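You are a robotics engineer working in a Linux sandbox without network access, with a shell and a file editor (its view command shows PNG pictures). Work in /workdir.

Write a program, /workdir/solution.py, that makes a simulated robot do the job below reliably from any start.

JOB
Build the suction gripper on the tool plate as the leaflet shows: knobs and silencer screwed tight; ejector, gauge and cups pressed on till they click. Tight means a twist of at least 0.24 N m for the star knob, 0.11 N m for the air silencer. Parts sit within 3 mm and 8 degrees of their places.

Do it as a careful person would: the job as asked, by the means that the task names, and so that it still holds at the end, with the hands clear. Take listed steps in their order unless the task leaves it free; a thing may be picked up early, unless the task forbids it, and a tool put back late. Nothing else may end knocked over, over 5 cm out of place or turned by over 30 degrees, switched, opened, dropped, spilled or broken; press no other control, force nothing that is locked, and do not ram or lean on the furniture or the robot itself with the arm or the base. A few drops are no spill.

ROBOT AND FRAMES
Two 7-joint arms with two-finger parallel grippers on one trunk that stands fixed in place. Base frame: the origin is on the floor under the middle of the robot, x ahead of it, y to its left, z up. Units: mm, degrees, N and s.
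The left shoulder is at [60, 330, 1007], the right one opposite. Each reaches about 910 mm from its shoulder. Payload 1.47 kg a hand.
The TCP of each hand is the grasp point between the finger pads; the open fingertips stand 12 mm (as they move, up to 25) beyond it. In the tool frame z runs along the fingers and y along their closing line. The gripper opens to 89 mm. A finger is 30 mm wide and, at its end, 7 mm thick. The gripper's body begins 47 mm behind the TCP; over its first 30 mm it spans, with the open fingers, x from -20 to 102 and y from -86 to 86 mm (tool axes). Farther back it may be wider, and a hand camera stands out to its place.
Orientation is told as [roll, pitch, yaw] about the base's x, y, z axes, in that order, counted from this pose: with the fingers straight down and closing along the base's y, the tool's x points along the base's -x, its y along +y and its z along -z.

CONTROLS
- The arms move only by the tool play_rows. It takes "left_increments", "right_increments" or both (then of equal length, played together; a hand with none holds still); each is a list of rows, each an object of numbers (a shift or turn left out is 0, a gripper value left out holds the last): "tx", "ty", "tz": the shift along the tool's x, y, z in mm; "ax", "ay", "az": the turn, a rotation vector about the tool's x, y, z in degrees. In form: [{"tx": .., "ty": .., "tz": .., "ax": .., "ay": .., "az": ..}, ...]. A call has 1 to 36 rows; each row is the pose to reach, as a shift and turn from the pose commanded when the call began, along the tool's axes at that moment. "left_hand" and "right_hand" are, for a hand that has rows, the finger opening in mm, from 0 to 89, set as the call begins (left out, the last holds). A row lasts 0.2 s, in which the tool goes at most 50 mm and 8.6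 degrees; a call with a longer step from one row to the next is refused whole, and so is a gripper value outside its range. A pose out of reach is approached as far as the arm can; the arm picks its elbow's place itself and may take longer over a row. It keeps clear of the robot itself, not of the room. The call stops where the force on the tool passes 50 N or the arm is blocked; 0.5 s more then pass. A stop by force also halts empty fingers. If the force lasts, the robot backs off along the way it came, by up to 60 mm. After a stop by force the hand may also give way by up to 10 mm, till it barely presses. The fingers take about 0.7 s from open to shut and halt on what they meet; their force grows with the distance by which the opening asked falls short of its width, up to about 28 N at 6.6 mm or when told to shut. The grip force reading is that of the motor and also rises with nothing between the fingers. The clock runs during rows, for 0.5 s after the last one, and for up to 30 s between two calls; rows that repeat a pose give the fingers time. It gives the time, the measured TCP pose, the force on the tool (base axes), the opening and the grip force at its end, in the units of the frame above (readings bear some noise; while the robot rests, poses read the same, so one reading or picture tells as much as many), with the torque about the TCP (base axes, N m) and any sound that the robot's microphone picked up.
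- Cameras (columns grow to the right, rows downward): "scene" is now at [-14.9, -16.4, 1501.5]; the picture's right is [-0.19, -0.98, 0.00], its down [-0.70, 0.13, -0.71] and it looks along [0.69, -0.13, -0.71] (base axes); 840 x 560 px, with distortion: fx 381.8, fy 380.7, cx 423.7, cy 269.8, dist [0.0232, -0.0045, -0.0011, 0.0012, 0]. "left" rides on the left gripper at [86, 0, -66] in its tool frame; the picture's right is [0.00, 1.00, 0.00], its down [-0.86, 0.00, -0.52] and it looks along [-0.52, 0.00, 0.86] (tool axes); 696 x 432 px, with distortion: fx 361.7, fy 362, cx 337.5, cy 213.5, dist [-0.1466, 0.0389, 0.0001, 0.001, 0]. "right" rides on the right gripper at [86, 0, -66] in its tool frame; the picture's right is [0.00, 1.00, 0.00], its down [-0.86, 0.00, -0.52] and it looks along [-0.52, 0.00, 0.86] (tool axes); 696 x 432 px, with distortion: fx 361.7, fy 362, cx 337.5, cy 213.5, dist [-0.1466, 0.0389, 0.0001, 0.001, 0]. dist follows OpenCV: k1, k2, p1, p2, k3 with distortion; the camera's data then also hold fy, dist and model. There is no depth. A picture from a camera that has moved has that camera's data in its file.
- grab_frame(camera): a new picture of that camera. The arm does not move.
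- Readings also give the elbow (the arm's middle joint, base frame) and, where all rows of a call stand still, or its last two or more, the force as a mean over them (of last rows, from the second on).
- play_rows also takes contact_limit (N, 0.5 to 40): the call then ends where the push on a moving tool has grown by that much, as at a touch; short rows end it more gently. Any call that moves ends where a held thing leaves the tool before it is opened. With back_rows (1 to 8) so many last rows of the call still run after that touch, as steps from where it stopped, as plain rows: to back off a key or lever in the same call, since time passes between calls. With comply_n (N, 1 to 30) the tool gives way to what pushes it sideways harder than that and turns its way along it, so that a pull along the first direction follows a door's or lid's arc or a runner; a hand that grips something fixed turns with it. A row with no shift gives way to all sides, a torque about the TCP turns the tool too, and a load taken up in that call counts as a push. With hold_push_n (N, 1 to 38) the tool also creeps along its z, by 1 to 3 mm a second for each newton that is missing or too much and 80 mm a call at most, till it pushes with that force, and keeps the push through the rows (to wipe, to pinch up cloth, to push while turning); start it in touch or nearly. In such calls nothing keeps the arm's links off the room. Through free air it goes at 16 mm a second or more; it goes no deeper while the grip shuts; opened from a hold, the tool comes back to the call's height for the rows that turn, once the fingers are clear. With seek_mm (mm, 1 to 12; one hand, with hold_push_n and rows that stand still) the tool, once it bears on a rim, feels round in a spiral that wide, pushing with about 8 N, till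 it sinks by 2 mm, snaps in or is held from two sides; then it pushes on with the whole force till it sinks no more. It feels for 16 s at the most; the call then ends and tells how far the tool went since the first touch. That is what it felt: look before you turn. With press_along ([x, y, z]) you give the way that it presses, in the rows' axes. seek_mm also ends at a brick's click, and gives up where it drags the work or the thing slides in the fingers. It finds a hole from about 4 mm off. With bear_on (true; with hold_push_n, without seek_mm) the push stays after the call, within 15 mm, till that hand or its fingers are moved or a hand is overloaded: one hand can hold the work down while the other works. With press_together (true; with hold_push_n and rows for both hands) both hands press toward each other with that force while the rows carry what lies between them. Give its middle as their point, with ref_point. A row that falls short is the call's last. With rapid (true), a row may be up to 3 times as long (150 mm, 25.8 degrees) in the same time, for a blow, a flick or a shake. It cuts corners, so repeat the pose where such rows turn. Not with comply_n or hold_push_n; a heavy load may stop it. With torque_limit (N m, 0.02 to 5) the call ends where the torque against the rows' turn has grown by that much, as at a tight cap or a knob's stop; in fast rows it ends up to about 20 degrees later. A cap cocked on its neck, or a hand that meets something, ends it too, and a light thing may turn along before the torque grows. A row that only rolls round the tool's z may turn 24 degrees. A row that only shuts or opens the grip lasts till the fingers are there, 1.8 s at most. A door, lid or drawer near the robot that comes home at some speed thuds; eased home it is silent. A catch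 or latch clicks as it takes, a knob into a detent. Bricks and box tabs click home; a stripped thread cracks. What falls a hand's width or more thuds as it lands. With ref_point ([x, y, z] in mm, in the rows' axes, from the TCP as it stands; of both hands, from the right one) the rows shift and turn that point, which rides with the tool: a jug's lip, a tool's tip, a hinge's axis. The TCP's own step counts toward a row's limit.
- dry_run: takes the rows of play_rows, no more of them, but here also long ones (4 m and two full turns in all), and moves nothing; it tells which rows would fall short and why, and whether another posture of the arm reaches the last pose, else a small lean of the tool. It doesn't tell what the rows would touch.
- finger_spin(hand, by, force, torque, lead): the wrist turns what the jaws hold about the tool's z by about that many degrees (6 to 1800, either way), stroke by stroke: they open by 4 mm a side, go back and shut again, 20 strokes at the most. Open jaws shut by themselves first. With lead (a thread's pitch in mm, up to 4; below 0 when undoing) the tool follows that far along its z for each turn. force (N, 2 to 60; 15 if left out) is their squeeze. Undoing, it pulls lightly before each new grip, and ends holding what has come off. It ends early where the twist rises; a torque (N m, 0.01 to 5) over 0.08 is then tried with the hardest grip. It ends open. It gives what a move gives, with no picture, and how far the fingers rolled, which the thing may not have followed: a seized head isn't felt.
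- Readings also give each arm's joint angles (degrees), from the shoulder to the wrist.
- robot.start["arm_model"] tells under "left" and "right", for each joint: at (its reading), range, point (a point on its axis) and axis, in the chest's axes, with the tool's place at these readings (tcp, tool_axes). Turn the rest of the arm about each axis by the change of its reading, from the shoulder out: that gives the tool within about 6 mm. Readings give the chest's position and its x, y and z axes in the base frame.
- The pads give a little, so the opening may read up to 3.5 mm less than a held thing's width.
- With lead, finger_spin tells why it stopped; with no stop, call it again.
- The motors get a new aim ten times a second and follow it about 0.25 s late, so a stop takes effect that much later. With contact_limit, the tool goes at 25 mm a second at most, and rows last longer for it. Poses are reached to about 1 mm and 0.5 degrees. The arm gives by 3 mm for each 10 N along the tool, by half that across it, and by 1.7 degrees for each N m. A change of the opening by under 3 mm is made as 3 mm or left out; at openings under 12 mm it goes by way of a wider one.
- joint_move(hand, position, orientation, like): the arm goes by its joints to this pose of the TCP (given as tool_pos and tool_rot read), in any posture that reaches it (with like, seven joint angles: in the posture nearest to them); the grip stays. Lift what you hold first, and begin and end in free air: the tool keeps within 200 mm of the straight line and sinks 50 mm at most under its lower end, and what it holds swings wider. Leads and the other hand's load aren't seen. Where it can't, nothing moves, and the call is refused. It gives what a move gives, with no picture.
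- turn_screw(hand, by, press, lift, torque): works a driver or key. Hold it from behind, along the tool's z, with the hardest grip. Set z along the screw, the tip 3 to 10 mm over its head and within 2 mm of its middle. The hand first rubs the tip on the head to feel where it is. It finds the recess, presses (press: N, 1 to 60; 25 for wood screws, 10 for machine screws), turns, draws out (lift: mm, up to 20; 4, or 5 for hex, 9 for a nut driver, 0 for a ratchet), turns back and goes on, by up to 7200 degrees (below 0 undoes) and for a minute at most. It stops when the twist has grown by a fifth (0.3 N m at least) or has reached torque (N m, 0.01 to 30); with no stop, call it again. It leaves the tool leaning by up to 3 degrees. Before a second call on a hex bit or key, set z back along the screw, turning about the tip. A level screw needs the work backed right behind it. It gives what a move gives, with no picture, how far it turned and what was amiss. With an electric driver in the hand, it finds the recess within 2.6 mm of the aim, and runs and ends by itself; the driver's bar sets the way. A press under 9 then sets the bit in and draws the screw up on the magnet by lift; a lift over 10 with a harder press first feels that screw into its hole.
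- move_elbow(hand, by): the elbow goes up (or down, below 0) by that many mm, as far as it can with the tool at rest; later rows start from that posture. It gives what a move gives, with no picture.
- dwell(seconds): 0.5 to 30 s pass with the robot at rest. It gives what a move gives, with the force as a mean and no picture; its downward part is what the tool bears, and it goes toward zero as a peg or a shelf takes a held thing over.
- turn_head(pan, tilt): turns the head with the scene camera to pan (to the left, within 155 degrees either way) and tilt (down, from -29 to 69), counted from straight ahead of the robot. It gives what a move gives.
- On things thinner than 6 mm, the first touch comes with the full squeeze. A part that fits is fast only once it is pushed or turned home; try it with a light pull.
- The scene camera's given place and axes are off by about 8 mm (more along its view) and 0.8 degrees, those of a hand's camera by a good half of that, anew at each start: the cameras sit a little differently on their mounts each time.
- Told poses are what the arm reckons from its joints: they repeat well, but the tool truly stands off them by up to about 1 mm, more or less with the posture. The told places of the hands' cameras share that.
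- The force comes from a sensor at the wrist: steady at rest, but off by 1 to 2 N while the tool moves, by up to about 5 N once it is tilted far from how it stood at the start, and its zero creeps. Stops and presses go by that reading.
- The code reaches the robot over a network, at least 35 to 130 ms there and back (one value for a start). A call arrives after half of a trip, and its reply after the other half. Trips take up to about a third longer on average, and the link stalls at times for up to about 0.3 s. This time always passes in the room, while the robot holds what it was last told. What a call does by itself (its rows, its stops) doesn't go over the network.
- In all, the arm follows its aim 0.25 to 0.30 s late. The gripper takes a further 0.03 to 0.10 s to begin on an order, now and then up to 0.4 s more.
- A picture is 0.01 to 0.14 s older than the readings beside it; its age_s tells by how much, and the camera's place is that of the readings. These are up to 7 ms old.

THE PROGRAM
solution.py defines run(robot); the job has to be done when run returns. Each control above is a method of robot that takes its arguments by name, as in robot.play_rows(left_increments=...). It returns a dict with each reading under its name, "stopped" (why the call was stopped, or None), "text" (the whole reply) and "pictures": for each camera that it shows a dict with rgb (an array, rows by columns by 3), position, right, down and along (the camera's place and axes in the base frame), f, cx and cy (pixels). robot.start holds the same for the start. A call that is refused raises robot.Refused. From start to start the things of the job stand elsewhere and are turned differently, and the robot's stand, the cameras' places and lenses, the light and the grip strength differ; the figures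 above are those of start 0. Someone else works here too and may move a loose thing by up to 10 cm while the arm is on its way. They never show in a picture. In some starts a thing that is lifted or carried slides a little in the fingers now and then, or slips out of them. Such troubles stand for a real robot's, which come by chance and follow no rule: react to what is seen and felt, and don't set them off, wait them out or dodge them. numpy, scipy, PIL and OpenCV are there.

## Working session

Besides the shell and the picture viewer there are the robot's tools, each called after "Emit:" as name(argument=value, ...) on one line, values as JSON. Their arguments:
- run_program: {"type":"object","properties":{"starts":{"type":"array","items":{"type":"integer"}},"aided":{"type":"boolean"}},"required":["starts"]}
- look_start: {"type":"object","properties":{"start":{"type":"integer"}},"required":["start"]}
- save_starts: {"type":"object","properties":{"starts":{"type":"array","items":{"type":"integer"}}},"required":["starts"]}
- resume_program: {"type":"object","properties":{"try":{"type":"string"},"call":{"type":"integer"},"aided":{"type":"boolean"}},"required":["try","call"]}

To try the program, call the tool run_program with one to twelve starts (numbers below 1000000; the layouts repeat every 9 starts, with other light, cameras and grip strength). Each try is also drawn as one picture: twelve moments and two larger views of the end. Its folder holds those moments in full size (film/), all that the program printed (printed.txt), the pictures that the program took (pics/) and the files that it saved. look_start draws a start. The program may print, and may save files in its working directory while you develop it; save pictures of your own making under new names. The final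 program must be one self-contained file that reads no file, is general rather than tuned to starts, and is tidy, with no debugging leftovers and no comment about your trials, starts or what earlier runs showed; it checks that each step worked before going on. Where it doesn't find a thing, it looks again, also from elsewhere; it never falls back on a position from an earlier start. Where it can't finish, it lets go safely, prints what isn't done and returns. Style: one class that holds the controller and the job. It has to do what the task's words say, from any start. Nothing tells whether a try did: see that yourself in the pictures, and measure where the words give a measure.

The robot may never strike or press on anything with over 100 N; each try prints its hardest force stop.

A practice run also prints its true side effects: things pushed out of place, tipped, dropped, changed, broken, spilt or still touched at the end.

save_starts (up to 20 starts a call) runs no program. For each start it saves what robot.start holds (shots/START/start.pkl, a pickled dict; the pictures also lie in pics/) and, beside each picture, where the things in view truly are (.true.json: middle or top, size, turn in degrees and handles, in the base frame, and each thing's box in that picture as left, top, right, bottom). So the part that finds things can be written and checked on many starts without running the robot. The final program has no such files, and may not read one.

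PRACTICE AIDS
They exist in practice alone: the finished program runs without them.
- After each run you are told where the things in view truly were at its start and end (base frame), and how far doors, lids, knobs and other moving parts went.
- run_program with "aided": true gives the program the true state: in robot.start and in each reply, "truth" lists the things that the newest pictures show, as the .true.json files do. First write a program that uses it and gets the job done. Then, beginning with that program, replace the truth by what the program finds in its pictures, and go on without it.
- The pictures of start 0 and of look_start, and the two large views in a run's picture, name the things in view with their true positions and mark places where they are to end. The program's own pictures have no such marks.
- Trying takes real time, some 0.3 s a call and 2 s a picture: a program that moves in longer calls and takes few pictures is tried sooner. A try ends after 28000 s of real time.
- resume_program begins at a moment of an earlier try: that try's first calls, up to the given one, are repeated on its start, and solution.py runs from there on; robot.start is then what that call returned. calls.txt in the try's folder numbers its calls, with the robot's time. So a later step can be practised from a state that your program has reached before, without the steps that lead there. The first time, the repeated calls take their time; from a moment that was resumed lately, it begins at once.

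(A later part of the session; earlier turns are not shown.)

```bash
cd /workdir; cat src/g_join.py src/z_run.py
```

```text
    # ---------------------------------------------------------------- joining

    def rise(self, place, grips):
        """How high the load stands over its place; grips tells its pose in each hand that holds it."""
        return float(np.mean([chain(self.tool(hand), grip)[0][2] for hand, grip in grips.items()]) - place[0][2])

    def lower(self, part, place, grips):
        """Lowers the load till it touches or is a little past its place; returns how high it then stands."""
        shift = -(self.rise(place, grips) + 3) * UP
        step, limit = (0.6, 4.5) if part.name == "silencer" else (3, 6)    # a knock can spring the ejector under it
        self.play({hand: self.line(self.aim[hand], shifted(self.aim[hand], shift), step) for hand in grips},
                  contact_limit=limit)
        return self.rise(place, grips)

    def engage(self, part, place, grips):
        """Lowers the load, trying again a little aside where it lands on a rim.

        It has found its way when it sinks past the rim, or is guided to the same point from two sides.
        """
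        starts, landings, depth = dict(self.aim), [], part.rim - part.entry
        for offset in SEARCH:
            if landings:
                rise = max(5 + self.tool()[0][2] - starts[self.hand][0][2], 0)
                poses = {hand: shifted(starts[hand], offset + rise * UP) for hand in grips}
                self.play({hand: [at_height(self.aim[hand], pose[0][2]), pose, pose] for hand, pose in poses.items()})
            sunk = part.rim - part.seat - self.lower(part, place, grips)
            guided = depth < 6 and any(apart(self.tool(), old) < 0.8 for old in landings)
            if guided or sunk > min(2, 0.45 * depth):
                return
            landings.append(self.tool())
        raise Trouble(f"the {part.name} did not find its way in")

    def slide_home(self, part, place, grips):
        """Lowers a loose-fitting load all the way, wiggling it under a light push wherever it catches."""
        rise = self.rise(place, grips)
        for attempt in range(1, 7):
            if rise < 1.8:
                return
            starts, moves = dict(self.aim), []
            for phase in np.linspace(0, 6 * np.pi, 31):
                radius, rock = 0.5 + phase * (0.04 + 0.01 * attempt), 0.4 * (attempt - 1)
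                swing = 0 if part.round else 0.5 + 0.25 * attempt
                rotation = turn([rock * np.sin(2 * phase / 3), rock * np.sin(phase / 3), swing * np.sin(phase / 3)])
                shift = radius * np.cos(phase), radius * np.sin(phase), -5
                moves.append((place[0] - rotation @ place[0] + shift, rotation))
            self.play({hand: [chain(move, start) for move in moves] + [shifted(start, -5 * UP)] * 2
                       for hand, start in starts.items()})
            before, rise = rise, self.rise(place, grips)
            if before - rise < 1.5:
                self.play({hand: [start] * 2 for hand, start in starts.items()})
                if rise < 8:    # it is home, having slid down in the fingers
                    return
            else:
                rise = self.lower(part, place, grips)
        raise Trouble(f"the {part.name} did not slide home")

    def push(self, force, zero):
        """One step toward pushing straight down with a force, and with none sideways."""
        error = self.force() - zero - force * UP
        self.go(shifted(self.here, np.clip(error * (0.15, 0.15, 0.7), -4, 4)), rest=2)
        return self.force()[2] - zero[2]

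    def press_home(self, part, place, grips, zero):
        """Presses harder and harder till the load clicks; with no click it has to be home and bear a light pull."""
        force = 5.0
        for _ in range(20):
            if self.clicked or force > 30 or self.rise(place, grips) < -6:
                break
            force = self.push(force + 5, zero)
        for _ in range(10):
            if np.linalg.norm(self.force() - zero) < 2.5:
                break
            self.push(0, zero)
        if not (self.rise(place, grips) < 8 if self.clicked else self.rise(place, grips) < 2 and self.feel(10 * UP)):
            raise Trouble(f"the {part.name} did not click home")

    def screw_home(self, part, place, unloaded):
        """Turns the held part on its stud, stroke by stroke, till it is tight.

        The twist that the sensor reads drifts as the hand turns; an empty stroke measures by how much.
        """
        thread, tilt = THREADS[part.name], self.tilts_for(self.hand, part.name, place)[0]
        place = at_height(chain(self.tool(), self.load.grip), place[0][2])
        axis, start = place[0], self.grip_pose(part.name, place, self.first_heading(place), tilt)

        def arc(pose, first, last, rows=10):
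            return [about(pose, axis, angle) for angle in np.linspace(first, last, rows + 1)[1:]]

        def idle_twist(goal):
            """Swings the open fingers round the part; returns the twist that the sensor then reads."""
            angle = wrap(heading_of(self.here) - heading_of(start))
            swing = self.line(self.here, about(start, axis, angle)) + arc(start, angle, goal)
            self.play({self.hand: [self.here] * 2 + swing}, part.width + 10)
            return self.twist(axis)

        for _ in range(3):
            self.push(5, unloaded)
            if self.play({self.hand: arc(self.here, 0, -STROKE / 3, 4)}, torque_limit=2 * thread.snug):
                break
        self.load, self.clue, slow, firm = None, axis, 0, 0
        angles = np.linspace(-STROKE, 0, 6)
        drift = np.poly1d(np.polyfit(angles, [idle_twist(angle) for angle in angles], 2) * (1, 1, 0))
        for _ in range(thread.strokes + 15):
            self.strokes += 1
            zero = idle_twist(0)
            self.set_gap(0)
            if self.gap() < part.width - 4:
                raise Trouble(f"the {part.name} is no longer on its stud")
            if not slow:
                rows = 30 if self.strokes >= thread.strokes - 1 else 10
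                if self.play({self.hand: arc(start, 0, -STROKE, rows)}, torque_limit=thread.snug):
                    slow, firm = 2, 0
                continue
            slow -= 1
            for angle in np.arange(thread.step, STROKE, thread.step):
                self.go(about(start, axis, -angle))
                firm += self.twist(axis) - zero - drift(-angle) >= thread.firm
                if firm >= 4:
                    if self.strokes < 0.7 * thread.strokes:
                        raise Trouble(f"the {part.name} jammed before it was home")
                    return
        raise Trouble(f"the {part.name} did not come tight")

    def regain(self, part, place):
        """Takes hold of a part that was last known at its place; returns that place, or None if it isn't there."""
        if self.clue is None or np.linalg.norm((self.clue - place[0])[:2]) > 40 or not self.missing()[part.name]:
            return None
        self.use("left" if self.tilts_for("left", part.name, place) and place[0][1] > self.plate[0][1] - 60
                 else "right")
        tilt = self.tilts_for(self.hand, part.name, place)[0]
        grip = chain(inverse(self.grip_pose(part.name, place, 0 if part.round else yaw_of(place), tilt)), place)
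        place = self.plan_place(part.name, grip, place)
        pose = shifted(place, (part.entry - part.seat) * UP)
        self.travel(shifted(chain(pose, inverse(grip)), 45 * UP), gap=part.width + PLAY + 4)
        if not self.grasp(part.name, pose, part.width, UP, True):
            return None
        self.load.home = None
        return place

    def put_on(self, name, spot):
        """Fetches a part and fixes it at a spot on the plate."""
        part, self.sounds = PARTS[name], []
        place = self.regain(part, chain(self.plate, spot))
        zero = self.force()
        if place is None:
            self.fetch(name, chain(self.plate, spot))
            place = self.bring(chain(self.plate, spot))
            zero, self.sounds, self.strokes = self.force(), [], 0
            self.engage(part, place, {self.hand: self.load.grip})
        if name in THREADS:
            self.screw_home(part, place, zero)
        elif part.entry > part.seat:
            self.press_home(part, place, {self.hand: self.load.grip}, zero)
        else:
            self.slide_home(part, place, {self.hand: self.load.grip})
        self.fitted.append((name, spot))
        self.let_go()

    def pass_over(self, start, goal):
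        """Takes the arm by its rods with both hands, lifts it and sets it on a set of pins."""
        grips = {}
        try:
            for hand, side in SIDE.items():
                self.hand = hand
                arm = chain(self.plate, start)
                rod = max((chain(arm, upright([x, 0, 30])) for x in (-ROD_X, ROD_X)), key=lambda rod: side * rod[0][1])
                rotation = lean(-25 * side, 30)
                offset = -turn(-25 * side * UP) @ [4, 0, 0] - rotation @ [-15, 0, fingertip(8)]
                self.travel((rod[0] + offset + 55 * UP, rotation), gap=30)
                self.settle((self.measure(self.look(), rod)[0] + offset, rotation))
                grips[hand] = chain(inverse(self.tool()), arm)
            self.play({hand: [self.aim[hand]] * 2 for hand in SIDE}, 0)
            for pose in (at_height(start, 47), at_height(goal, 47), at_height(goal, STUD_TOP + 6)):
                ends = {hand: chain(chain(self.plates[hand], pose), inverse(grips[hand])) for hand in SIDE}
                if min(self.gap(hand) for hand in SIDE) < 4 or self.play(
                        {hand: self.line(self.aim[hand], end, 12) + [end] * 2 for hand, end in ends.items()}):
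                    raise Trouble("the arm was not held by both hands")
            self.engage(PARTS["arm"], chain(self.plate, goal), grips)
            self.fitted[-1] = ("arm", goal)
            self.slide_home(PARTS["arm"], chain(self.plate, goal), grips)
        finally:
            self.play({hand: [self.aim[hand]] * 2 for hand in SIDE}, 30)
            self.play({hand: self.line(self.aim[hand], shifted(self.aim[hand], 90 * UP)) for hand in SIDE})
            self.use("left")

    def put_arm(self, spot):
        """One hand puts an arm on the near pins; both hands take it on to the far ones, or seat it if it hangs."""
        if len(self.fitted) == self.done:
            self.put_on("arm", STEPS[2][1])
        for _ in range(3):
            pose = self.locate_arm()
            if pose is spot:
                return
            self.pass_over(pose, spot)
        raise Trouble("the arm is not seated")

    # ---------------------------------------------------------------- the job

    def prepare(self):
        """Measures the plate with both cameras, which then agree on its height, and looks over the bench."""
        sightings, misfits = {}, {}
        for self.hand in SIDE:
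            self.swing_to_rest()
        for hand in ("left", "right"):
            self.use(hand)
            sightings[hand], misfits[hand] = self.find_plate()
        height = np.average([self.plates[hand][0][2] for hand in SIDE], weights=[misfits[hand] ** -2 for hand in SIDE])
        for hand in ("right", "left"):
            self.use(hand)
            self.calibrate(sightings[hand], height)
            for lookout in NEAR_LOOKOUTS:
                self.survey(lookout)

    def recover(self):
        """Gets the hand free after a step has gone wrong; a part that comes away with it goes back where it was."""
        if self.load and self.load.home and not self.feel(15 * UP, limit=8):
            try:
                self.set_down(self.load.home, self.load.way)
            except Trouble as trouble:
                print(f"Trouble: {trouble}.")
                self.put_down(UP, self.here[0][2] - self.bench)
        else:
            self.let_go()

    def do_step(self, name, spot):
        begun = False
        for attempt in range(8):
            try:
                if attempt:
                    self.recover()
                if not begun:
                    self.make_room()
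                    begun = True
                if len(self.fitted) == self.done or name == "arm":
                    self.put_arm(spot) if name == "arm" else self.put_on(name, spot)
                return
            except Trouble as trouble:
                print(f"Trouble: {trouble}.")
                self.tumbled.add(name)
        raise Impasse(f"the {name} could not be put on")

    def build(self):
        for name, spot in STEPS[self.done:]:
            self.do_step(name, spot)
            self.done += 1

    def work(self):
        """Does the job, or as much of it as can be done, and leaves both hands clear."""
        try:
            self.prepare()
            self.build()
            print("The suction gripper is built.")
        except (Impasse, Trouble) as trouble:
            left = Counter(name for name, _ in STEPS[self.done:])
            print(f"Stopped: {trouble}. Not put on:", ", ".join(f"{count} x {name}" for name, count in left.items()))
        try:
            if self.done < len(STEPS):
                self.recover()
            self.park()
        except Trouble as trouble:
            print(f"The hand is not back at rest: {trouble}.")


def run(robot):
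    GripperBuilder(robot).work()
```

```bash
cd /workdir; cat src/c_vision.py
```

```text
    # ---------------------------------------------------------------- seeing

    def look(self):
        """Takes a picture with the working hand's camera."""
        shot = self.robot.grab_frame(camera=self.hand)["pictures"][self.hand]
        return self.make_view(self.hand, shot, self.tool(), self.gap())

    @staticmethod
    def make_view(hand, shot, tool, gap):
        image = shot["rgb"].astype(np.float32)
        pixels = image[::4, ::4].reshape(-1, 3)
        grey = pixels.mean(axis=1)
        plain = (grey > 0.6 * np.percentile(grey, 70)) & (np.ptp(pixels, axis=1) < 0.35 * grey)
        image /= np.median(pixels[plain] if plain.sum() > 100 else pixels, axis=0) + 1e-3
        small = cv2.resize(image, None, fx=0.125, fy=0.125, interpolation=cv2.INTER_AREA)
        grey, level = small.mean(axis=2), 1.0
        for low, high in ((0.6, 1.35), (0.75, 1.12)):
            plain = ((np.ptp(small, axis=2) < 0.08 * grey) & (grey > low * level) & (grey < high * level)) * 1.0
            level = (gaussian_filter(grey * plain, 6) + 0.01) / (gaussian_filter(plain, 6) + 0.01)
        image /= cv2.resize(level, image.shape[1::-1])[..., None]
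        matrix = np.array([[shot["f"], 0, shot["cx"]], [0, shot.get("fy", shot["f"]), shot["cy"]], [0, 0, 1.0]])
        return SimpleNamespace(hand=hand, image=image, matrix=matrix, tool=tool, gap=gap, scores={},
                               lens=np.array(shot.get("dist", [0] * 5), float))

    @staticmethod
    def score(view, paint):
        if paint not in view.scores:
            view.scores[paint] = PAINTS[paint][0](*np.moveaxis(view.image, 2, 0), view.image.mean(axis=2))
        return view.scores[paint]

    def camera(self, view):
        return chain(view.tool, self.mount[view.hand])

    @staticmethod
    def flatten(camera, points):
        """Where points appear to an ideal pinhole camera."""
        local = (points - camera[0]) @ camera[1]
        return local[:, :2] / np.maximum(local[:, 2:], 5.0)

    @staticmethod
    def pixels(view, flat):
        k1, k2, p1, p2, k3 = view.lens
        x, y = flat.T
        r2 = x * x + y * y
        gain = 1 + np.minimum(r2, 2.5) * (k1 + np.minimum(r2, 2.5) * (k2 + r2 * k3))
        bent = np.c_[x * gain + 2 * p1 * x * y + p2 * (r2 + 2 * x * x),
                     y * gain + p1 * (r2 + 2 * y * y) + 2 * p2 * x * y]
        return bent * np.diag(view.matrix)[:2] + view.matrix[:2, 2]

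    def in_frame(self, view, point):
        flat = self.flatten(self.camera(view), point[None])
        share = self.pixels(view, flat) / view.image.shape[1::-1]
        return np.linalg.norm(flat) < 1.3 and np.all(np.abs(share - 0.5) < 0.47)

    def on_level(self, view, pixels, height):
        """Where the rays through some pixels meet a level plane."""
        flat = cv2.undistortPointsIter(np.array(pixels, float).reshape(-1, 1, 2), view.matrix, view.lens,
                                       None, None, (cv2.TERM_CRITERIA_COUNT, 20, 0)).reshape(-1, 2)
        origin, axes = self.camera(view)
        rays = np.c_[flat, np.ones(len(flat))] @ axes.T
        return origin + rays * ((height - origin[2]) / np.minimum(rays[:, 2], -0.05))[:, None]

    def cover(self, view, pieces, margin):
        """A mask of the pixels that convex pieces (in the base frame) cover."""
        mask = np.zeros(view.image.shape[:2], np.uint8)
        for piece in pieces:
            hull = cv2.convexHull(self.flatten(self.camera(view), piece).astype(np.float32))[:, 0]
            steps = np.linspace(0, 1, 6, endpoint=False)[:, None]
            rim = (hull[:, None] + steps * (np.roll(hull, -1, axis=0) - hull)[:, None]).reshape(-1, 2)
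            cv2.fillPoly(mask, [np.clip(self.pixels(view, rim), -5000, 5000).round().astype(np.int32)], 1)
        return cv2.dilate(mask, np.ones((2 * margin + 1,) * 2, np.uint8)) > 0

    def blind(self, view, others=(), level=0.0):
        """The pixels hidden by the fingers and by what stands over a level of other things, given as (name, pose)."""
        fingers = [placed(view.tool, box(*bounds.T) * (1, side, 1))
                   for bounds in hand_boxes(view.gap)[:4] for side in (1, -1)]
        pieces = [placed(pose, points) for name, pose in others for points in SOLIDS[name]]
        return self.cover(view, fingers + [piece for piece in pieces if piece[:, 2].max() > level + 3], 2)

    def outline(self, view, model, pose):
        """Samples on a model's edges: model points, their pixels, outward normals and paints."""
        camera = self.camera(view)
        flats = [self.flatten(camera, placed(pose, points)) for points, _, _ in model]
        orders = [cv2.convexHull(flat.astype(np.float32), returnPoints=False)[:, 0] for flat in flats]
        hulls = [flat[order] for flat, order in zip(flats, orders)]
        sides = [np.roll(hull, -1, axis=0) - hull for hull in hulls]
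        lengths = [np.linalg.norm(side, axis=1) + 1e-12 for side in sides]
        outward = [side[:, ::-1] * (1, -1) / length[:, None] for side, length in zip(sides, lengths)]
        focal = view.matrix[0, 0]
        samples = []
        for index, (points, paint, role) in enumerate(model):
            sight = camera[0] - placed(pose, points[0])
            facing = sight @ pose[1][:, 2] / np.linalg.norm(sight) * {"mark": 1, "sole": -1}.get(role, 0)
            if paint is None or role in ("mark", "sole") and facing < 0.3:
                continue
            ends = np.cumsum(lengths[index])
            count = int(np.clip(ends[-1] * focal / 3, 12, 240))
            along = (np.arange(count) + 0.5) / count * ends[-1]
            edge = np.searchsorted(ends, along)
            share = (1 - (ends[edge] - along) / lengths[index][edge])[:, None]
            first, second = points[orders[index]][edge], points[np.roll(orders[index], -1)][edge]
            spots = first + share * (second - first)
            flat = self.flatten(camera, placed(pose, spots))
            shown = np.ones(count, bool)
            for other, (_, _, other_role) in enumerate(model):
                if other != index and (other_role == "screen" or other_role == "body" and not facing):
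                    outside = ((flat[:, None] - hulls[other]) * outward[other]).sum(axis=2).max(axis=1)
                    shown &= outside * focal > (2.0 if other_role == "screen" else 0.3)
            at = self.pixels(view, flat)
            normal = outward[index][edge]
            tangent = self.pixels(view, flat + 1e-3 * normal[:, ::-1] * (-1, 1)) - at
            normal = tangent[:, ::-1] * (1, -1) / np.linalg.norm(tangent, axis=1)[:, None]
            samples.append((spots[shown], at[shown], normal[shown], paint))
        return samples

    def edges(self, view, model, pose, blind, reach):
        """Finds the picture's edge within reach pixels of each visible sample of a model."""
        height, width = blind.shape

        def visible(at):
            column, row = at.round().astype(int).T
            inside = (column > 3) & (column < width - 4) & (row > 3) & (row < height - 4)
            return inside & ~blind[np.clip(row, 0, height - 1), np.clip(column, 0, width - 1)]

        steps = np.arange(-reach - 1, reach + 1.01, 0.5)
        found, total = [np.zeros((0, 7))], 0
        for spots, at, normal, paint in self.outline(view, model, pose):
            keep = visible(at) & (np.linalg.norm(spots[:, :2], axis=1) < 130)
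            spots, at, normal = spots[keep], at[keep], normal[keep]
            total += len(at)
            if not len(at):
                continue
            line = at[:, None] + steps[:, None] * normal[:, None]
            across = (normal[:, ::-1] * (-1, 1))[:, None]
            profile = np.mean([map_coordinates(self.score(view, paint), np.moveaxis(line + k * across, 2, 0)[::-1],
                                               order=1, mode="nearest") for k in (-1, 0, 1)], axis=0)
            fall = gaussian_filter1d(profile[:, :-2] - profile[:, 2:], 1.0, axis=1)
            peak = 1 + np.argmax(fall[:, 1:-1] * (1 - 0.3 * (steps[2:-2] / reach) ** 2), axis=1)
            before, top, after = (fall[np.arange(len(at)), peak + k] for k in (-1, 0, 1))
            offset = steps[peak + 1] + np.clip(0.25 * (before - after) / np.minimum(before - 2 * top + after, -1e-9),
                                               -0.5, 0.5)
            edge = at + offset[:, None] * normal
            good = (top > 0.03) & (np.abs(offset) < reach) & visible(edge)
            found.append(np.c_[spots, edge, normal][good])
        return np.vstack(found), total

    def misfit(self, view, camera, pose, found):
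        at = self.pixels(view, self.flatten(camera, placed(pose, found[:, :3])))
        return ((at - found[:, 3:5]) * found[:, 5:]).sum(axis=1)

    @staticmethod
    def solve(residual, start, slack, scale):
        """Robust Gauss-Newton fit; slack holds the prior deviation of each unknown (0: fixed)."""
        free = np.flatnonzero(slack)
        values = np.array(start, float)
        for _ in range(4):
            errors = residual(values)
            slopes = np.array([(residual(values + 0.01 * np.eye(len(values))[k]) - errors) / 0.01 for k in free]).T
            weights = 1 / (1 + (errors / scale) ** 2) ** 2
            prior = np.asarray(slack, float)[free] ** -2
            normal = slopes.T @ (weights[:, None] * slopes) + np.diag(prior)
            values[free] -= np.linalg.solve(normal, slopes.T @ (weights * errors) + prior * values[free])
        return values

    def fit(self, view, model, guess, slack, blind, reach=8):
        """Fits a model's pose to a picture; slack is (x, y, z, roll, pitch, yaw) in level axes along its x.

        The result holds the pose, the share of its visible outline that lies on an edge in the
        picture (support), a finer measure of the same (closeness) and the number of visible samples.
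        """
        camera, axes = self.camera(view), turn(yaw_of(guess) * UP)

        def moved(values):
            return guess[0] + axes @ values[:3], turn(axes @ values[3:]) @ guess[1]

        values = np.zeros(6)
        for span in [span for span in (24, 16, 12, 8, 5, 3) if span <= reach] + [2.5]:
            found, total = self.edges(view, model, moved(values), blind, span)
            if len(found) < 8:
                return SimpleNamespace(pose=guess, support=0.0, seen=total, found=found, closeness=0.0)
            values = self.solve(lambda v: self.misfit(view, camera, moved(v), found), values, slack, span / 2)
        errors = np.abs(self.misfit(view, camera, moved(values), found))
        return SimpleNamespace(pose=moved(values), support=np.sum(errors < 1.2) / total, seen=total, found=found,
                               closeness=np.exp(-errors ** 2).sum() / total)

    def painted(self, view, paint):
        return cv2.GaussianBlur(self.score(view, paint), (0, 0), 1.0) > PAINTS[paint][1]

    def patches(self, view, paint, blind):
        """Contours of the patches of one paint, each with a flag for being partly hidden."""
        blind = blind.copy()
        blind[:2], blind[-2:], blind[:, :2], blind[:, -2:] = True, True, True, True
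        mask = (self.painted(view, paint) & ~blind).astype(np.uint8)
        near = cv2.dilate(blind.astype(np.uint8), np.ones((3, 3), np.uint8))
        contours = cv2.findContours(mask, cv2.RETR_LIST, cv2.CHAIN_APPROX_NONE)[0]
        return [(contour[:, 0], bool(near[contour[:, 0, 1], contour[:, 0, 0]].any()))
                for contour in contours if cv2.contourArea(contour, oriented=True) < -40]

    @staticmethod
    def rectangle(points):
        """Middle, length, width and bearing of the smallest rectangle round level points."""
        middle, (first, second), angle = cv2.minAreaRect(points[:, :2].astype(np.float32))
        return np.array(middle), max(first, second), min(first, second), angle + (90 if second > first else 0)

    def paint_at(self, view, paint, points):
        at = self.pixels(view, self.flatten(self.camera(view), np.atleast_2d(points)))
        return map_coordinates(self.score(view, paint), at.T[::-1], order=1, mode="constant")

    def spot_plate(self, view):
        """The tool plate in a picture, by its black frame and red mark; None if it isn't there."""
        origin = self.camera(view)[0]
        blind, best = self.blind(view), None
        for contour, cut in self.patches(view, "dark", blind):
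            middle, length, width, angle = self.rectangle(self.on_level(view, contour, origin[2] - 100))
            if cut or not 2.2 < length / max(width, 1e-3) < 3.2 or not 15 < length < 130:
                continue
            top = origin + (np.r_[middle, origin[2] - 100] - origin) * 97.5 / length
            for yaw in (angle - 90, angle + 90):
                guess = upright(top - UP * FRAME_HEIGHT / 2, yaw)
                if self.paint_at(view, "red", placed(guess, [0, -57, 0]))[0] > 0.2:
                    fit = self.fit(view, MODELS["plate"], guess, (10, 10, 10, 0.5, 0.5, 5), blind)
                    if fit.support > (best.support if best else 0.55):
                        best = fit
        return best

    def fit_loose(self, view, name, guess, blind):
        """Fits a part that rests somewhere."""
        guesses = [guess]
        if name in self.tumbled and (180 in FALLS[name].rolls if plumb(guess) else round(tilt_of(guess)) == 90):
            guesses.append(chain(guess, (PARTS[name].height * UP, turn([180, 0, 0]))))
        if name == "knob" and plumb(guess):
            guesses = [chain(each, upright([0, 0, 0], yaw)) for each in guesses for yaw in (0, 13, 26, 39)]
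        if name == "arm":    # its long edges fit however far it is slid along them
            guesses = [chain(guess, upright([along, 0, 0])) for along in sorted(range(-105, 106, 7), key=abs)]
        slack = (8, 8, 0, 0, 0, 0 if plumb(guess) and PARTS[name].round and name != "knob" else 10)
        fits = [self.fit(view, (MODELS if standing(each) else FALLEN_MODELS)[name], each, slack, blind)
                for each in guesses]
        best = max(fits, key=self.evidence)
        if name == "gauge" and standing(best.pose):
            if self.paint_at(view, "yellow", placed(best.pose, rings((7.5, 26)))).mean() > 0.1:
                return fits[-1 if standing(guess) else 0]    # its brass stem points up
            best.pose = self.read_needle(view, best.pose)
        return best

    def match(self, view, model, paint, pose, mask, bounds):
        """Slides a model's silhouette over a box in a mask of its paint; returns the best score and pixel shift."""
        camera = self.camera(view)
        pieces = sorted([(placed(pose, points), shade) for points, shade, _ in model],
                        key=lambda piece: -np.linalg.norm(piece[0].mean(axis=0) - camera[0]))
        shapes = [self.pixels(view, self.flatten(camera, points)).round().astype(np.int32) for points, _ in pieces]
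        painted = np.vstack([shape for shape, (_, shade) in zip(shapes, pieces) if shade == paint])
        corner, size = painted.min(axis=0) - 4, np.ptp(painted, axis=0) + 9
        if size.max() > 900:
            return 0.0, np.zeros(2)
        labels = np.zeros(size[::-1], np.uint8)
        for shape, (_, shade) in zip(shapes, pieces):
            cv2.fillConvexPoly(labels, cv2.convexHull(shape - corner), {paint: 1, None: 2, "pit": 2}.get(shade, 0))
        inside = labels == 1
        ring = (cv2.dilate(inside.astype(np.uint8), np.ones((9, 9), np.uint8)) > 0) & (labels == 0)
        weights = inside / max(inside.sum(), 40) - 0.6 * ring / max(ring.sum(), 1)
        first, extent = np.array(bounds[:2]) - size // 2, np.array(bounds[2:]) + size
        window = cv2.warpAffine(mask, np.c_[np.eye(2), -first], extent.tolist(), borderValue=HIDDEN)
        _, score, _, best = cv2.minMaxLoc(cv2.matchTemplate(window, weights.astype(np.float32), cv2.TM_CCORR))
        return score, first + best - corner

    def guesses(self, view, contour, mask, name, level, fallen):
        """The poses in which a standing, or a fallen, part might make some of a patch: (score, name, pose)."""
        part = PARTS[name]
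        paint, model = (FALLS[name].paint, FALLEN_MODELS[name]) if fallen else (part.paint, MODELS[name])
        model = [(points, paint if shade == "vivid" else shade, role) for points, shade, role in model]
        painted = np.vstack([points for points, shade, _ in model if shade == paint])
        anchor = (painted.min(axis=0) + painted.max(axis=0)) / 2
        for roll in FALLS[name].rolls if fallen else (0,):
            lying = resting(name, turn([roll, 0, 0]), anchor, np.zeros(3), level)
            height = placed(lying, anchor)[2]
            middle, length, _, angle = self.rectangle(self.on_level(view, contour, height))
            if length < 0.3 * np.ptp(painted, axis=0).max() or not self.within_reach(np.r_[middle, level]):
                continue
            if level > self.bench and np.any(np.abs(placed(inverse(self.plate), np.r_[middle, 0])[:2]) > (100, 78)):
                continue
            at = self.pixels(view, self.flatten(self.camera(view), np.r_[middle, height][None]))
            yaws = (angle, angle + 180) if not part.round else range(0, 360, 20) if roll % 180 else (0,)
            for yaw in yaws[:1] if name == "arm" else yaws:
                pose = chain(upright(np.r_[middle, 0], yaw), lying)
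                score, shift = self.match(view, model, paint, pose, mask, cv2.boundingRect(contour))
                yield score, name, shifted(pose, self.on_level(view, at + shift, height)[0] - np.r_[middle, height])

    def identify(self, view, contour, paint, kinds, level, blind):
        """The part that best explains a patch of one paint, as (name, pose); None if none does."""
        mask = np.where(blind, HIDDEN, self.painted(view, paint)).astype(np.float32)
        guesses = sorted([guess for name, fallen in kinds
                          for guess in self.guesses(view, contour, mask, name, level, fallen)],
                         key=lambda guess: -guess[0])
        tried, fits = Counter(), []
        for score, name, guess in guesses:
            tried[name, round(tilt_of(guess))] += 1
            if score > max(0.5, guesses[0][0] - 0.25) and tried[name, round(tilt_of(guess))] <= 4:
                fits.append((name, self.fit_loose(view, name, guess, blind)))
        fits = [(name, fit) for name, fit in fits
                if fit.seen >= 20 and self.convincing(name, fit) and self.stands_out(view, name, fit.pose, blind)]
        name, fit = max(fits, key=lambda pair: self.evidence(pair[1]), default=(None, None))
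        return fit and (name, fit.pose)

    def spot(self, view, names, level, known):
        """The parts of some kinds that rest on a level and aren't known yet, as (name, pose)."""
        found, blind = [], self.blind(view, known, level) if names else None
        for paint in PAINTS:
            kinds = [(name, False) for name in names if PARTS[name].paint == paint]
            kinds += [(name, True) for name in names if FALLS[name].paint == paint and name in self.tumbled]
            for contour, _ in self.patches(view, paint, blind) if kinds else ():
                for _ in range(3):
                    hit = self.identify(view, contour, paint, kinds, level, blind)
                    if hit:
                        found.append(hit)
                        blind = blind | self.blind(view, [hit], level)
                    if not hit or blind[contour[:, 1], contour[:, 0]].mean() > 0.75:
                        break
        return found

    @staticmethod
    def evidence(fit):
        return (fit.closeness - 0.4) * fit.seen

    @staticmethod
    def convincing(name, fit):
        return fit.seen >= 15 and fit.support > (0.65 if standing(fit.pose) and name != "spring" else 0.55)

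    def stands_out(self, view, name, pose, blind):
        """Whether it is mostly plain ground that shows round a part, and not the leaflet's warmer paper."""
        pieces = [placed(pose, points) for points in SOLIDS[name]]
        ring = self.cover(view, pieces, 12) & ~self.cover(view, pieces, 3) & ~blind
        return (np.sum(self.painted(view, "odd") & ring) < 0.27 * ring.sum()
                and (bottom_of(name, pose) > self.bench + 10 or np.median(self.score(view, "red")[ring]) < 0.025))

    def read_needle(self, view, pose):
        """The gauge's pose, turned so that its x runs along the red needle."""
        def redness(yaw):
            return self.paint_at(view, "red", placed(upright(pose[0], yaw), box(range(5, 14), (0,), (26,)))).sum()

        return upright(pose[0], max(range(-180, 180, 2), key=redness))

    def calibrate(self, sightings, height=None):
        """Finds the camera's true mount and the plate's pose from several views; returns the misfit in pixels."""
        start = upright(np.mean([fit.pose[0] for _, fit in sightings], axis=0), yaw_of(sightings[0][1].pose))
        start = at_height(start, height or start[0][2])

        def unpack(values):
            return (chain(start, upright(values[:3], values[3])),
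                    chain(NOMINAL_MOUNT, (values[4:7], turn(values[7:]))))

        def residual(values):
            plate, mount = unpack(values)
            return np.concatenate([self.misfit(view, chain(view.tool, mount), plate, fit.found)
                                   for view, fit in sightings])

        values = np.zeros(10)
        for scale in (30, 5, 1):
            values = self.solve(residual, values, (30, 30, 0 if height else 30, 5, 3, 3, 4, 0.2, 0.2, 0.2), scale)
        self.plates[self.hand], self.mount[self.hand] = unpack(values)
        return float(np.median(np.abs(residual(values))))
```

```bash
cd /workdir; cat src/d_plan.py src/f_carry.py
```

```text
    # ---------------------------------------------------------------- planning

    @staticmethod
    def stretch(hand, tool):
        """How far the wrist is from the shoulder at a tool pose."""
        axis = tool[1][:, 2]
        back = SHOULDER[hand] - (tool[0] - WRIST_BACK * axis)
        along = back @ axis
        return np.hypot(np.linalg.norm(back - along * axis) - WRIST_OFFSET, along)

    def reaches(self, hand, tool, limit=EASY_REACH):
        return -105 < SIDE[hand] * wrap(heading_of(tool)) < 60 and self.stretch(hand, tool) < limit

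    def hand_for(self, point):
        return "left" if point[1] > self.plate[0][1] else "right"

    def within_reach(self, point):
        return (np.linalg.norm((point - SHOULDER[self.hand_for(point)])[:2]) < 885
                and abs(point[1] - self.plate[0][1]) < BENCH_ASIDE)

    @staticmethod
    def awkwardness(hand, point, heading):
        return abs(wrap(heading - bearing(point - SHOULDER[hand]))) / 30

    @staticmethod
    def obstacles(things, near):
        """The points on some things round a place, and one far below it."""
        points = cloud(things)
        return np.vstack([points[np.linalg.norm(points[:, :2] - near[:2], axis=1) < 260], near - 500 * UP])

    def headroom(self, tool, gap, points):
        """The least height of the TCP at which the hand and its load pass well over some points."""
        points = points[np.linalg.norm(points[:, :2] - tool[0][:2], axis=1) < 280]
        bodies = [(tool, low * (1, 0, 1) - high * (0, 1, 0), high) for low, high in hand_boxes(gap)]
        least = self.bench + 100
        if self.load:
            pose, shape = chain(tool, self.load.grip), SKELETONS[self.load.name]
            bodies.append((shifted(pose, -SAG * UP), shape.min(axis=0), shape.max(axis=0)))
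            least = self.bench + MARGIN + SAG + tool[0][2] - bottom_of(self.load.name, pose)
        for (origin, axes), low, high in bodies:
            local, down = (points - origin) @ axes, -axes[2] + 1e-9
            first, second = (low - MARGIN - local) / down, (high + MARGIN - local) / down
            enter, leave = np.minimum(first, second).max(axis=1), np.maximum(first, second).min(axis=1)
            least = max(least, tool[0][2] + leave[enter < leave].max(initial=-np.inf))
        return least

    @staticmethod
    def clearance(tool, gap, points):
        """The least distance from the hand to some points."""
        local = ((points - tool[0]) @ tool[1]).astype(np.float32)
        x, y, z = local[:, 0], np.abs(local[:, 1]), local[:, 2]
        return min(np.max([low[0] - x, x - high[0], low[1] - y, y - high[1], low[2] - z, z - high[2]], axis=0).min()
                   for low, high in hand_boxes(gap))

    @staticmethod
    def part_clearance(name, pose, points):
        """The least distance from a part to some points."""
        local, size = (points - pose[0]) @ pose[1], SKELETONS[name].max(axis=0)
        aside = (np.linalg.norm(local[:, :2], axis=1) - PARTS[name].width / 2 if PARTS[name].round
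                 else (np.abs(local[:, :2]) - size[:2]).max(axis=1))
        return float(np.max([aside, -local[:, 2], local[:, 2] - PARTS[name].height], axis=0).min())

    @staticmethod
    def grip_pose(name, pose, heading, tilt):
        """The tool pose that has a standing part just ahead of the fingers' lowest corner."""
        part = PARTS[name]
        rotation = lean(heading, tilt)
        corner = pose[0] + part.low * UP - turn(heading * UP) @ [2, 0, 0]
        return corner - rotation @ [-15, 0, fingertip(part.width)], rotation

    @staticmethod
    def hold(name, poses, rotation, stem, width):
        """The tool pose that has most of a stem between the pads and keeps the hand off the ground
        in all poses of the part; None if there is none."""
        tip, points = fingertip(width), placed(poses[0], stem)
        middle = points.mean(axis=0)
        spots = box(range(-22, 23, 2), (0,), tip - np.arange(-10, 24, 1.5))
        inside = (points - middle) @ rotation + spots[:, None]
        depth = np.clip(np.minimum(15 - np.abs(inside[..., 0]), tip - inside[..., 2]), 0, 6).mean(axis=1)
        origins = middle - spots @ rotation.T
        corners = np.vstack([box(*(bounds * (1, 0, 1)).T) for bounds in hand_boxes(width)[[0, 4, 5]]])
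        corners = placed(inverse(poses[0]), origins[:, None] + corners @ rotation.T)
        lowest = [placed(pose, corners)[..., 2].min(axis=1) - bottom_of(name, pose) for pose in poses]
        free = np.min(lowest, axis=0) > 1.5
        if not PARTS[name].round and width == FALLS[name].width:
            free &= corners[..., 2].min(axis=1) > FALLS[name].span[0]
        best = np.argmax(free * (depth - 0.01 * np.linalg.norm(spots - (tip - 12) * UP, axis=1)))
        return (origins[best], rotation) if free[best] and depth[best] > 0.9 else None

    @staticmethod
    def headings(name, pose):
        """The headings at which the fingers close across a part whose axis is plumb."""
        if not PARTS[name].round:
            return wrap(yaw_of(pose) + np.array([0, 180]))
        return wrap(yaw_of(pose) + 90 + np.arange(14) * 180 / 7) if name == "knob" else np.arange(-180, 180, 10)

    def tilts_for(self, hand, name, place):
        """The tilts of a hand with which it can work a part at its place."""
        swings = (-STROKE / 2, STROKE / 2) if name in THREADS else (0,) if PARTS[name].round else ()
        outward = bearing(place[0] - SHOULDER[hand])
        return [tilt for tilt in PARTS[name].tilts
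                if all(self.reaches(hand, self.grip_pose(name, shifted(place, 20 * UP), outward + swing, tilt))
                       for swing in swings)]

    def takings(self, hand, name, pose, place):
        """The ways to take a standing part so that it can be put on its place: (cost, tool, width, poses)."""
        tilts = self.tilts_for(hand, name, place)
        for heading in self.headings(name, pose):
            for tilt in tilts:
                there = self.grip_pose(name, place, heading + yaw_of(place) - yaw_of(pose), tilt)
                if name not in ("ejector", "gauge") or self.reaches(hand, there):
                    yield (abs(tilt - PARTS[name].tilts[0]) / 5, self.grip_pose(name, pose, heading, tilt),
                           PARTS[name].width, [pose])

    def stems(self, name, pose):
        """The ways to close the fingers across a part's axis: (heading, points between the pads, width)."""
        fall = FALLS[name]
        headings = self.headings(name, pose) if plumb(pose) else wrap(yaw_of(pose) + np.array([-90, 90]))
        return [(heading, box((x,), (0,), np.linspace(*fall.span, 7)), fall.width)
                for x in fall.stems for heading in headings]

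    def tippings(self, hand, name, pose):
        """The ways to turn a fallen part upright where it is, or from its head to its side."""
        middle, level = PARTS[name].height / 2 * UP, bottom_of(name, pose)
        for heading, stem, width in self.stems(name, pose):
            if not self.reaches(hand, (pose[0], lean(heading, -5)), FULL_REACH):
                continue
            axis = lean(heading, 0)[:, 1]
            needed = np.degrees(np.arctan2(np.cross(pose[1][:, 2], UP) @ axis, pose[1][2, 2]))
            for angle in (needed,) if abs(needed) < 135 and name not in ("bush", "spring") else (90, -90):
                poses = [resting(name, turn(share * angle * axis) @ pose[1], middle, placed(pose, middle), level)
                         for share in np.linspace(0, 1, 7)]
                for mean in (20, 30, 40):
                    tool = self.hold(name, poses, lean(heading, mean - angle / 2), stem, width)
                    if tool:
                        yield abs(mean - 25) / 5, tool, width, poses

    def liftings(self, hand, name, pose):
        """The ways to take a part in any position, only to put it down elsewhere.

        The fingers may also come askew and turn the part square as they shut.
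        """
        part, tilts = PARTS[name], (0, 15, 30) if name == "arm" and standing(pose) else (0, 15, 30, 45, 60, 70)
        across = box((0,), np.linspace(-0.3, 0.3, 7) * part.width, (part.height / 2,))
        if standing(pose) and not part.round:
            grips = [(heading, box((0,), (0,), np.linspace(2, part.height, 7)), part.width)
                     for heading in self.headings(name, pose)]
        else:
            grips = self.stems(name, pose) if part.round else []
        if abs(tilt_of(pose) - 90) < 5:
            grips += [(yaw_of(pose) + flip, across, part.height) for flip in (0, 180)]
        for skew in (0,) if part.round and plumb(pose) else (0, 20, -20, 40, -40):
            square = about(pose, middle_of(name, pose), skew)
            for (heading, stem, width), tilt in product(grips, tilts):
                if self.reaches(hand, (pose[0], lean(heading + skew, tilt)), FULL_REACH + 10):
                    tool = self.hold(name, [square], lean(heading + skew, tilt), stem, width)
                    if tool:
                        span = 2 * np.abs(placed(chain(inverse(tool), pose), SKELETONS[name])[:, 1]).max()
                        opening = np.clip(span, width, min(width + 0.8 * abs(skew), 80))
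                        yield abs(tilt - 30) / 15 + abs(skew) / 4, tool, opening, [square]

    def roomiest(self, hand, name, options, points):
        """The best of some ways to take a part among some obstacles; None if the hand reaches none."""
        ranked, best = [], None
        for cost, tool, width, poses in options:
            tools = [chain(pose, chain(inverse(poses[0]), tool)) for pose in poses]
            if all(self.reaches(hand, shifted(each, rise * UP), FULL_REACH) for each in tools for rise in (0, 70)):
                cost += self.awkwardness(hand, tool[0], heading_of(tool))
                cost += max(max(self.stretch(hand, each) for each in tools) - EASY_REACH, 0) / 2
                cost += 10 * sum(apart(tool, old) < 20 and np.linalg.norm(turn_between(old[1], tool[1])) < 18
                                 for old in self.balked)
                ranked += [(cost, tools, width, poses, UP), (cost + 2, tools, width, poses, -tool[1][:, 2])]
        for cost, tools, width, poses, way in sorted(ranked, key=lambda option: option[0]):
            if best and best.merit >= ROOM - cost:
                break
            shifts = [15 * way, 35 * way, 60 * way, 60 * way + 30 * UP]
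            stops = tools[::2] + [shifted(tools[0], shift) for shift in shifts]
            stops += [shifted(tools[-1], rise * UP) for rise in (25, 50) if poses[1:]]
            room = min([self.clearance(stop, width + PLAY, points) for stop in stops]
                       + [self.part_clearance(name, pose, points) + 4
                          for pose in poses[2::2] or [shifted(poses[0], shift) for shift in shifts]])
            merit = min(room, ROOM) + 3 * min(room - 4, 0) - cost
            if best is None or merit > best.merit:
                best = SimpleNamespace(hand=hand, tool=tools[0], width=width, poses=poses, way=way, room=room,
                                       merit=merit)
        return best

    def plan_next(self, name, pose, place, things):
        """The best way to take a standing part for its place, or to tip a fallen one, among some things."""
        middle = middle_of(name, pose)
        hand = self.hand_for(middle)
        options = self.takings(hand, name, pose, place) if standing(pose) else self.tippings(hand, name, pose)
        plan = self.roomiest(hand, name, options, self.obstacles(things, middle))
        if plan:
            plan.purpose = "take" if standing(pose) else "tip"
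        return plan

    def plan_lifting(self, thing, things):
        """The best way to get any hold of a part among some things."""
        middle = middle_of(thing.name, thing.pose)
        hand = self.hand_for(middle)
        options = self.liftings(hand, thing.name, thing.pose)
        return self.roomiest(hand, thing.name, options, self.obstacles(things, middle))

    def plan_shift(self, thing, place):
        """The best way to take a part that is wanted at a place in order to put it down on a better spot first."""
        plan = self.plan_lifting(thing, self.assembly() + self.stock(but=thing))
        if plan:
            plan.purpose, plan.place, plan.merit = "shift", place, plan.merit - 12
        return plan

    def plan(self, thing, place):
        """What is best done next with a part that is wanted at a place; None if nothing can be."""
        plan = self.plan_next(thing.name, thing.pose, place, self.assembly() + self.stock(but=thing))
        plans = [plan] if plan and plan.room >= 4 else [plan, self.plan_shift(thing, place)]
        return max((plan for plan in plans if plan and plan.room > -6), key=lambda plan: plan.merit, default=None)

    def plan_clearing(self, thing, plan):
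        """The pose on the bare bench to which a part is best shifted; None if there is none."""
        spots = placed(self.plate, SPOTS[self.bare & (SIDE[self.hand] * SPOTS[:, 1] > 0)])
        name, held, middle = thing.name, plan.poses[0], middle_of(thing.name, thing.pose)
        things = self.assembly(STEPS[:3] + self.fitted[3:]) + self.stock(but=thing)
        points, best = cloud(things), SimpleNamespace(merit=-np.inf, pose=None)

        def openness(spot):
            return (min(np.linalg.norm(points[:, :2] - spot[:2], axis=1).min(), 100)
                    - 0.1 * np.linalg.norm((spot - middle)[:2]) - 0.2 * (spot[0] - SHOULDER[self.hand][0]))

        for spot in sorted(spots, key=openness, reverse=True)[:16]:
            near = self.obstacles(things, spot)
            for heading in SIDE[self.hand] * np.array([0, -30, 30, -60, 55, -90]):
                rotation = turn((heading - heading_of(plan.tool)) * UP) @ held[1]
                pose = resting(name, rotation, PARTS[name].height / 2 * UP, spot, self.bench)
                tool = chain(pose, chain(inverse(held), plan.tool))
                if not self.reaches(self.hand, tool) or self.part_clearance(name, pose, near) < 8 or min(
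                        self.clearance(shifted(tool, rise * UP), plan.width + PLAY, near) for rise in (0, 30, 60)) < 5:
                    continue
                following = self.plan_next(name, pose, plan.place, things)
                merit = following.merit if following else -50
                if merit > best.merit:
                    best = SimpleNamespace(merit=merit, pose=pose)
                if merit > ROOM - 4:
                    return pose
        return best.pose

    def plan_place(self, name, grip, place):
        """The pose in which a part that is held with some grip is best put on its place."""
        hand, offset = self.hand, -heading_of(inverse(grip))
        if name in THREADS:
            yaws = [self.first_heading(place) + offset]
        elif name in ("ejector", "gauge", "arm"):
            yaws = [yaw_of(place)] + [yaw_of(place) + 180] * (name == "arm")
        else:
            yaws = np.arange(-180, 180, 10) + offset
        points, options = self.obstacles(self.assembly() + self.stock(), place[0]), []
        for yaw in yaws:
            tool = chain(upright(place[0], yaw), inverse(grip))
            if self.reaches(hand, tool, EASY_REACH + 6):
                room = min(self.clearance(shifted(tool, rise * UP), PARTS[name].width + PLAY, points)
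                           for rise in (0, 20, 40))
                options.append((min(room, ROOM) - self.awkwardness(hand, place[0], yaw - offset), yaw))
        if not options:
            raise Trouble(f"the {name} can't be brought to its place")
        return upright(place[0], max(options)[1])

    def first_heading(self, place):
        """The heading at which the working hand begins a screwing stroke."""
        return bearing(place[0] - SHOULDER[self.hand]) + STROKE / 2

    # ---------------------------------------------------------------- taking and bringing

    def fetch(self, name, place):
        """Finds a part of one kind and picks it up, after standing it up or moving it clear if need be."""
        for attempt in range(14):
            if not any(thing.name == name for thing in self.loose):
                self.written_off.pop(name, None)
            self.take_stock()
            plans = {thing: self.plan(thing, place) for thing in self.loose if thing.name == name}
            urgency = 0.06 if name == "arm" else 0.0    # an arm near the plate is hard to get at once the other is on
            thing = max(filter(plans.get, plans), default=None, key=lambda each: (
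                not self.doubted(each), plans[each].merit - urgency * apart(each.pose, self.plate)))
            if attempt < 5 and (thing is None or plans[thing].room < 1) and any(map(self.unblock, plans)):
                continue
            if thing is None:
                if all(map(self.doubted, plans)):
                    break
                self.misses += [(name, each.pose) for each in plans]
            elif self.handle(thing, plans[thing], lambda: self.plan(thing, place)):
                return
        raise Impasse(f"no {name} was found that could be picked up")

    def hemmed_in(self, thing):
        """Whether the assembly will have grown too near to a small part by the time that it is wanted."""
        if not PARTS[thing.name].round or apart(thing.pose, self.plate) > 220:
            return False
        last = max(index for index, (name, _) in enumerate(STEPS) if name == thing.name)
        *things, (_, place) = self.assembly(STEPS[:last + 1])
        later = self.plan_next(thing.name, thing.pose, place, things)
        return not later or later.room < 3

    def make_room(self):
        """Moves away the parts that would be hard to get at later, save those that have twice been tried for."""
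        self.take_stock()
        for _ in range(6):
            if not any(sum(apart(tool, thing.pose) < 40 for tool in self.balked) < 2 and self.hemmed_in(thing)
                       and (self.move_aside(thing) or self.unblock(thing)) for thing in self.loose):
                return

    def unblock(self, thing):
        """Moves away a loose part that keeps the hand from another one; tells whether there was one to move."""
        plan = self.plan_lifting(thing, self.assembly())
        stops = [shifted(plan.tool, back * plan.way) for back in (0, 30, 60)] if plan and plan.room > -6 else []
        return any(self.move_aside(other) for other in self.loose if other is not thing and any(
            self.clearance(stop, plan.width + PLAY, cloud([(other.name, other.pose)])) < 3 for stop in stops))

    def move_aside(self, thing):
        """Puts a part down on a spot with more room; tells whether there was a way to try that."""
        place = chain(self.plate, dict(STEPS)[thing.name])
        plan = self.plan_shift(thing, place)
        if not plan or plan.room <= 0:
            return False
        self.handle(thing, plan, lambda: self.plan_shift(thing, place))
        self.take_stock()
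        return True

    def handle(self, thing, plan, replan):
        """Has a close look at a part and carries out the plan for it; tells whether it is now held."""
        self.use(plan.hand)
        try:
            self.travel(shifted(plan.tool, 60 * plan.way + 25 * UP), gap=89, land=False)
            self.notice(self.look())
            fresh = replan() if thing in self.loose else None
            if fresh is None or fresh.hand != self.hand:
                self.misses += [(thing.name, thing.pose)] * (fresh is None)
                return False
            plan = fresh
            goal = self.plan_clearing(thing, plan) if plan.purpose == "shift" else thing.pose
            held = goal is not None and self.pick_up(thing, plan)
        except OutOfReach:
            held = False
        if not held:
            self.balked.append(plan.tool)
            self.misses += [(thing.name, thing.pose)] * (thing not in self.loose)
            self.tumbled.add(thing.name)
            return False
        if plan.purpose == "tip":
            tool = chain(inverse(plan.poses[0]), self.here)
            self.go(*[shifted(chain(pose, tool), 3 * UP) for pose in plan.poses], rest=0)
            self.put_down(UP)
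            return False
        if plan.purpose == "take":
            self.check_load(self.look())
        if plan.way[2] < 1:
            self.go(shifted(self.here, 60 * plan.way))
        if plan.purpose == "shift":
            self.set_down(goal, UP)
        return plan.purpose == "take"

    def pick_up(self, thing, plan):
        """Approaches a part, looking again on the way, and takes hold of it; tells whether that worked."""
        name, expected = thing.name, thing.pose
        above = shifted(plan.tool, 60 * plan.way)
        grip = chain(inverse(plan.poses[0]), plan.tool)
        self.travel(above, gap=plan.width + PLAY, sequel=[chain(pose, grip) for pose in plan.poses])
        self.settle(shifted(plan.tool, 45 * plan.way))
        self.notice(self.look())
        middle = middle_of(name, expected)
        shift = middle_of(name, thing.pose) - middle
        if thing in self.loose and np.linalg.norm(shift) < 4 and standing(thing.pose) == standing(expected):
            angle = 0 if PARTS[name].round and plumb(expected) else wrap(yaw_of(thing.pose) - yaw_of(expected))
            plan.poses = [shifted(about(pose, middle, angle), shift) for pose in plan.poses]
            self.go(shifted(about(self.here, middle, angle), shift))
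            exact = plan.purpose == "take"
            if self.grasp(name, thing.pose if exact else plan.poses[0], plan.width, plan.way, exact):
                self.forget(thing)
                return True
        self.go(above)
        return False

    def grasp(self, name, pose, width, way, exact):
        """Goes in from 45 mm away and shuts the fingers on a part; backs off if it isn't there."""
        start = self.here
        if self.feel(-45 * way, limit=6, step=6):
            self.go(shifted(self.here, 1.5 * way))
        if np.linalg.norm(self.here[0] - start[0]) > (41 if exact else 36):
            self.set_gap(0)
            if (width - SQUASH.get(name, 0) - 3.5 if exact else 0.3 * width) < self.gap() < width + 2.5:
                if exact and name == "cup":
                    pose = upright(pose[0], heading_of(self.here))
                grip = chain(inverse(self.tool()), pose)
                grip = (grip[0] * (1, 0, 1), grip[1]) if exact else grip
                self.load = SimpleNamespace(name=name, grip=grip, gap=self.gap(), home=pose, way=way, bias=None)
                return True
            self.set_gap(width + PLAY)
        self.go(start)
        return False

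    def check_load(self, view):
        """Measures how the part lies in the fingers; a large one also shows whether it has slid down."""
        load, part = self.load, PARTS[self.load.name]
        if self.gap() < load.gap - 4:
            raise self.slipped()
        model, pose, blind = MODELS[part.name], chain(view.tool, load.grip), self.blind(view)
        if part.name == "cup":
            model = [(rings((24, 39.5)) * (1, min(1, (self.gap() + 3.6) / 48), 1), "black", "body")]
        swing = 3 if part.name == "knob" else 0 if part.round else 1
        if part.width >= 28:
            fit = max((self.fit(view, model, shifted(pose, -drop * UP), (2, 2, 4, 0, 0, swing), blind, 5)
                       for drop in range(0, min(part.height, 21), 5)), key=lambda fit: fit.closeness)
            sag = (pose[0] - fit.pose[0])[2]
            if load.bias is None:
                load.bias = np.clip(sag, -1.5, 1.5)
            elif fit.support > 0.6 and sag - load.bias > 1.8:
                pose = shifted(fit.pose, load.bias * UP)
        fit = self.fit(view, model, pose, (2, 2, 0, 0, 0, swing), blind, 5)
        load.grip = chain(inverse(view.tool), fit.pose if fit.support > 0.6 else pose)
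        if fit.support < 0.25:
            raise Trouble(f"the {part.name} has shifted in the fingers")
        return fit

    def bring(self, place):
        """Carries the held part to just over its place; returns that place as seen from there."""
        part, grip = PARTS[self.load.name], self.load.grip
        rim = (part.rim - part.seat) * UP
        place = self.plan_place(part.name, grip, place)
        tool = chain(place, inverse(grip))
        stroke = [about(tool, place[0], -STROKE)] if part.name in THREADS else []
        self.travel(shifted(tool, rim + (MARGIN + SAG) * UP), sequel=[tool] + stroke)
        view = self.look()
        self.check_load(view)
        place = self.measure(view, place)
        tool = shifted(chain(place, inverse(self.load.grip)), rim + (4 if part.width >= 28 else 8) * UP)
        if self.feel(tool[0] - self.here[0], limit=6, step=5):
            raise Trouble(f"the {part.name} has slid down in the fingers")
        self.settle(tool)
        return place

    def let_go(self, way=UP):
        """Opens the fingers a little and draws back."""
        self.clue = chain(self.tool(), self.load.grip)[0] if self.load else self.clue
        self.set_gap(min(self.gap() + SQUASH.get(self.load and self.load.name, 0) + PLAY + 1, 89))
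        self.load = None
        self.go(shifted(self.here, 50 * way))

    def put_down(self, way, depth=20.0):
        """Lowers the held part till it rests on something, and lets go of it."""
        for reach in (depth, 10) if self.load else ():
            self.feel(-reach * UP, limit=5)
        self.let_go(way)

    def set_down(self, pose, way):
        tool = chain(pose, inverse(self.load.grip))
        over = shifted(tool, (MARGIN + SAG) * UP)
        self.travel(shifted(over, 60 * (way[2] < 1) * way), sequel=[tool])
        self.go(over)
        self.put_down(way, MARGIN + SAG + 10)
```

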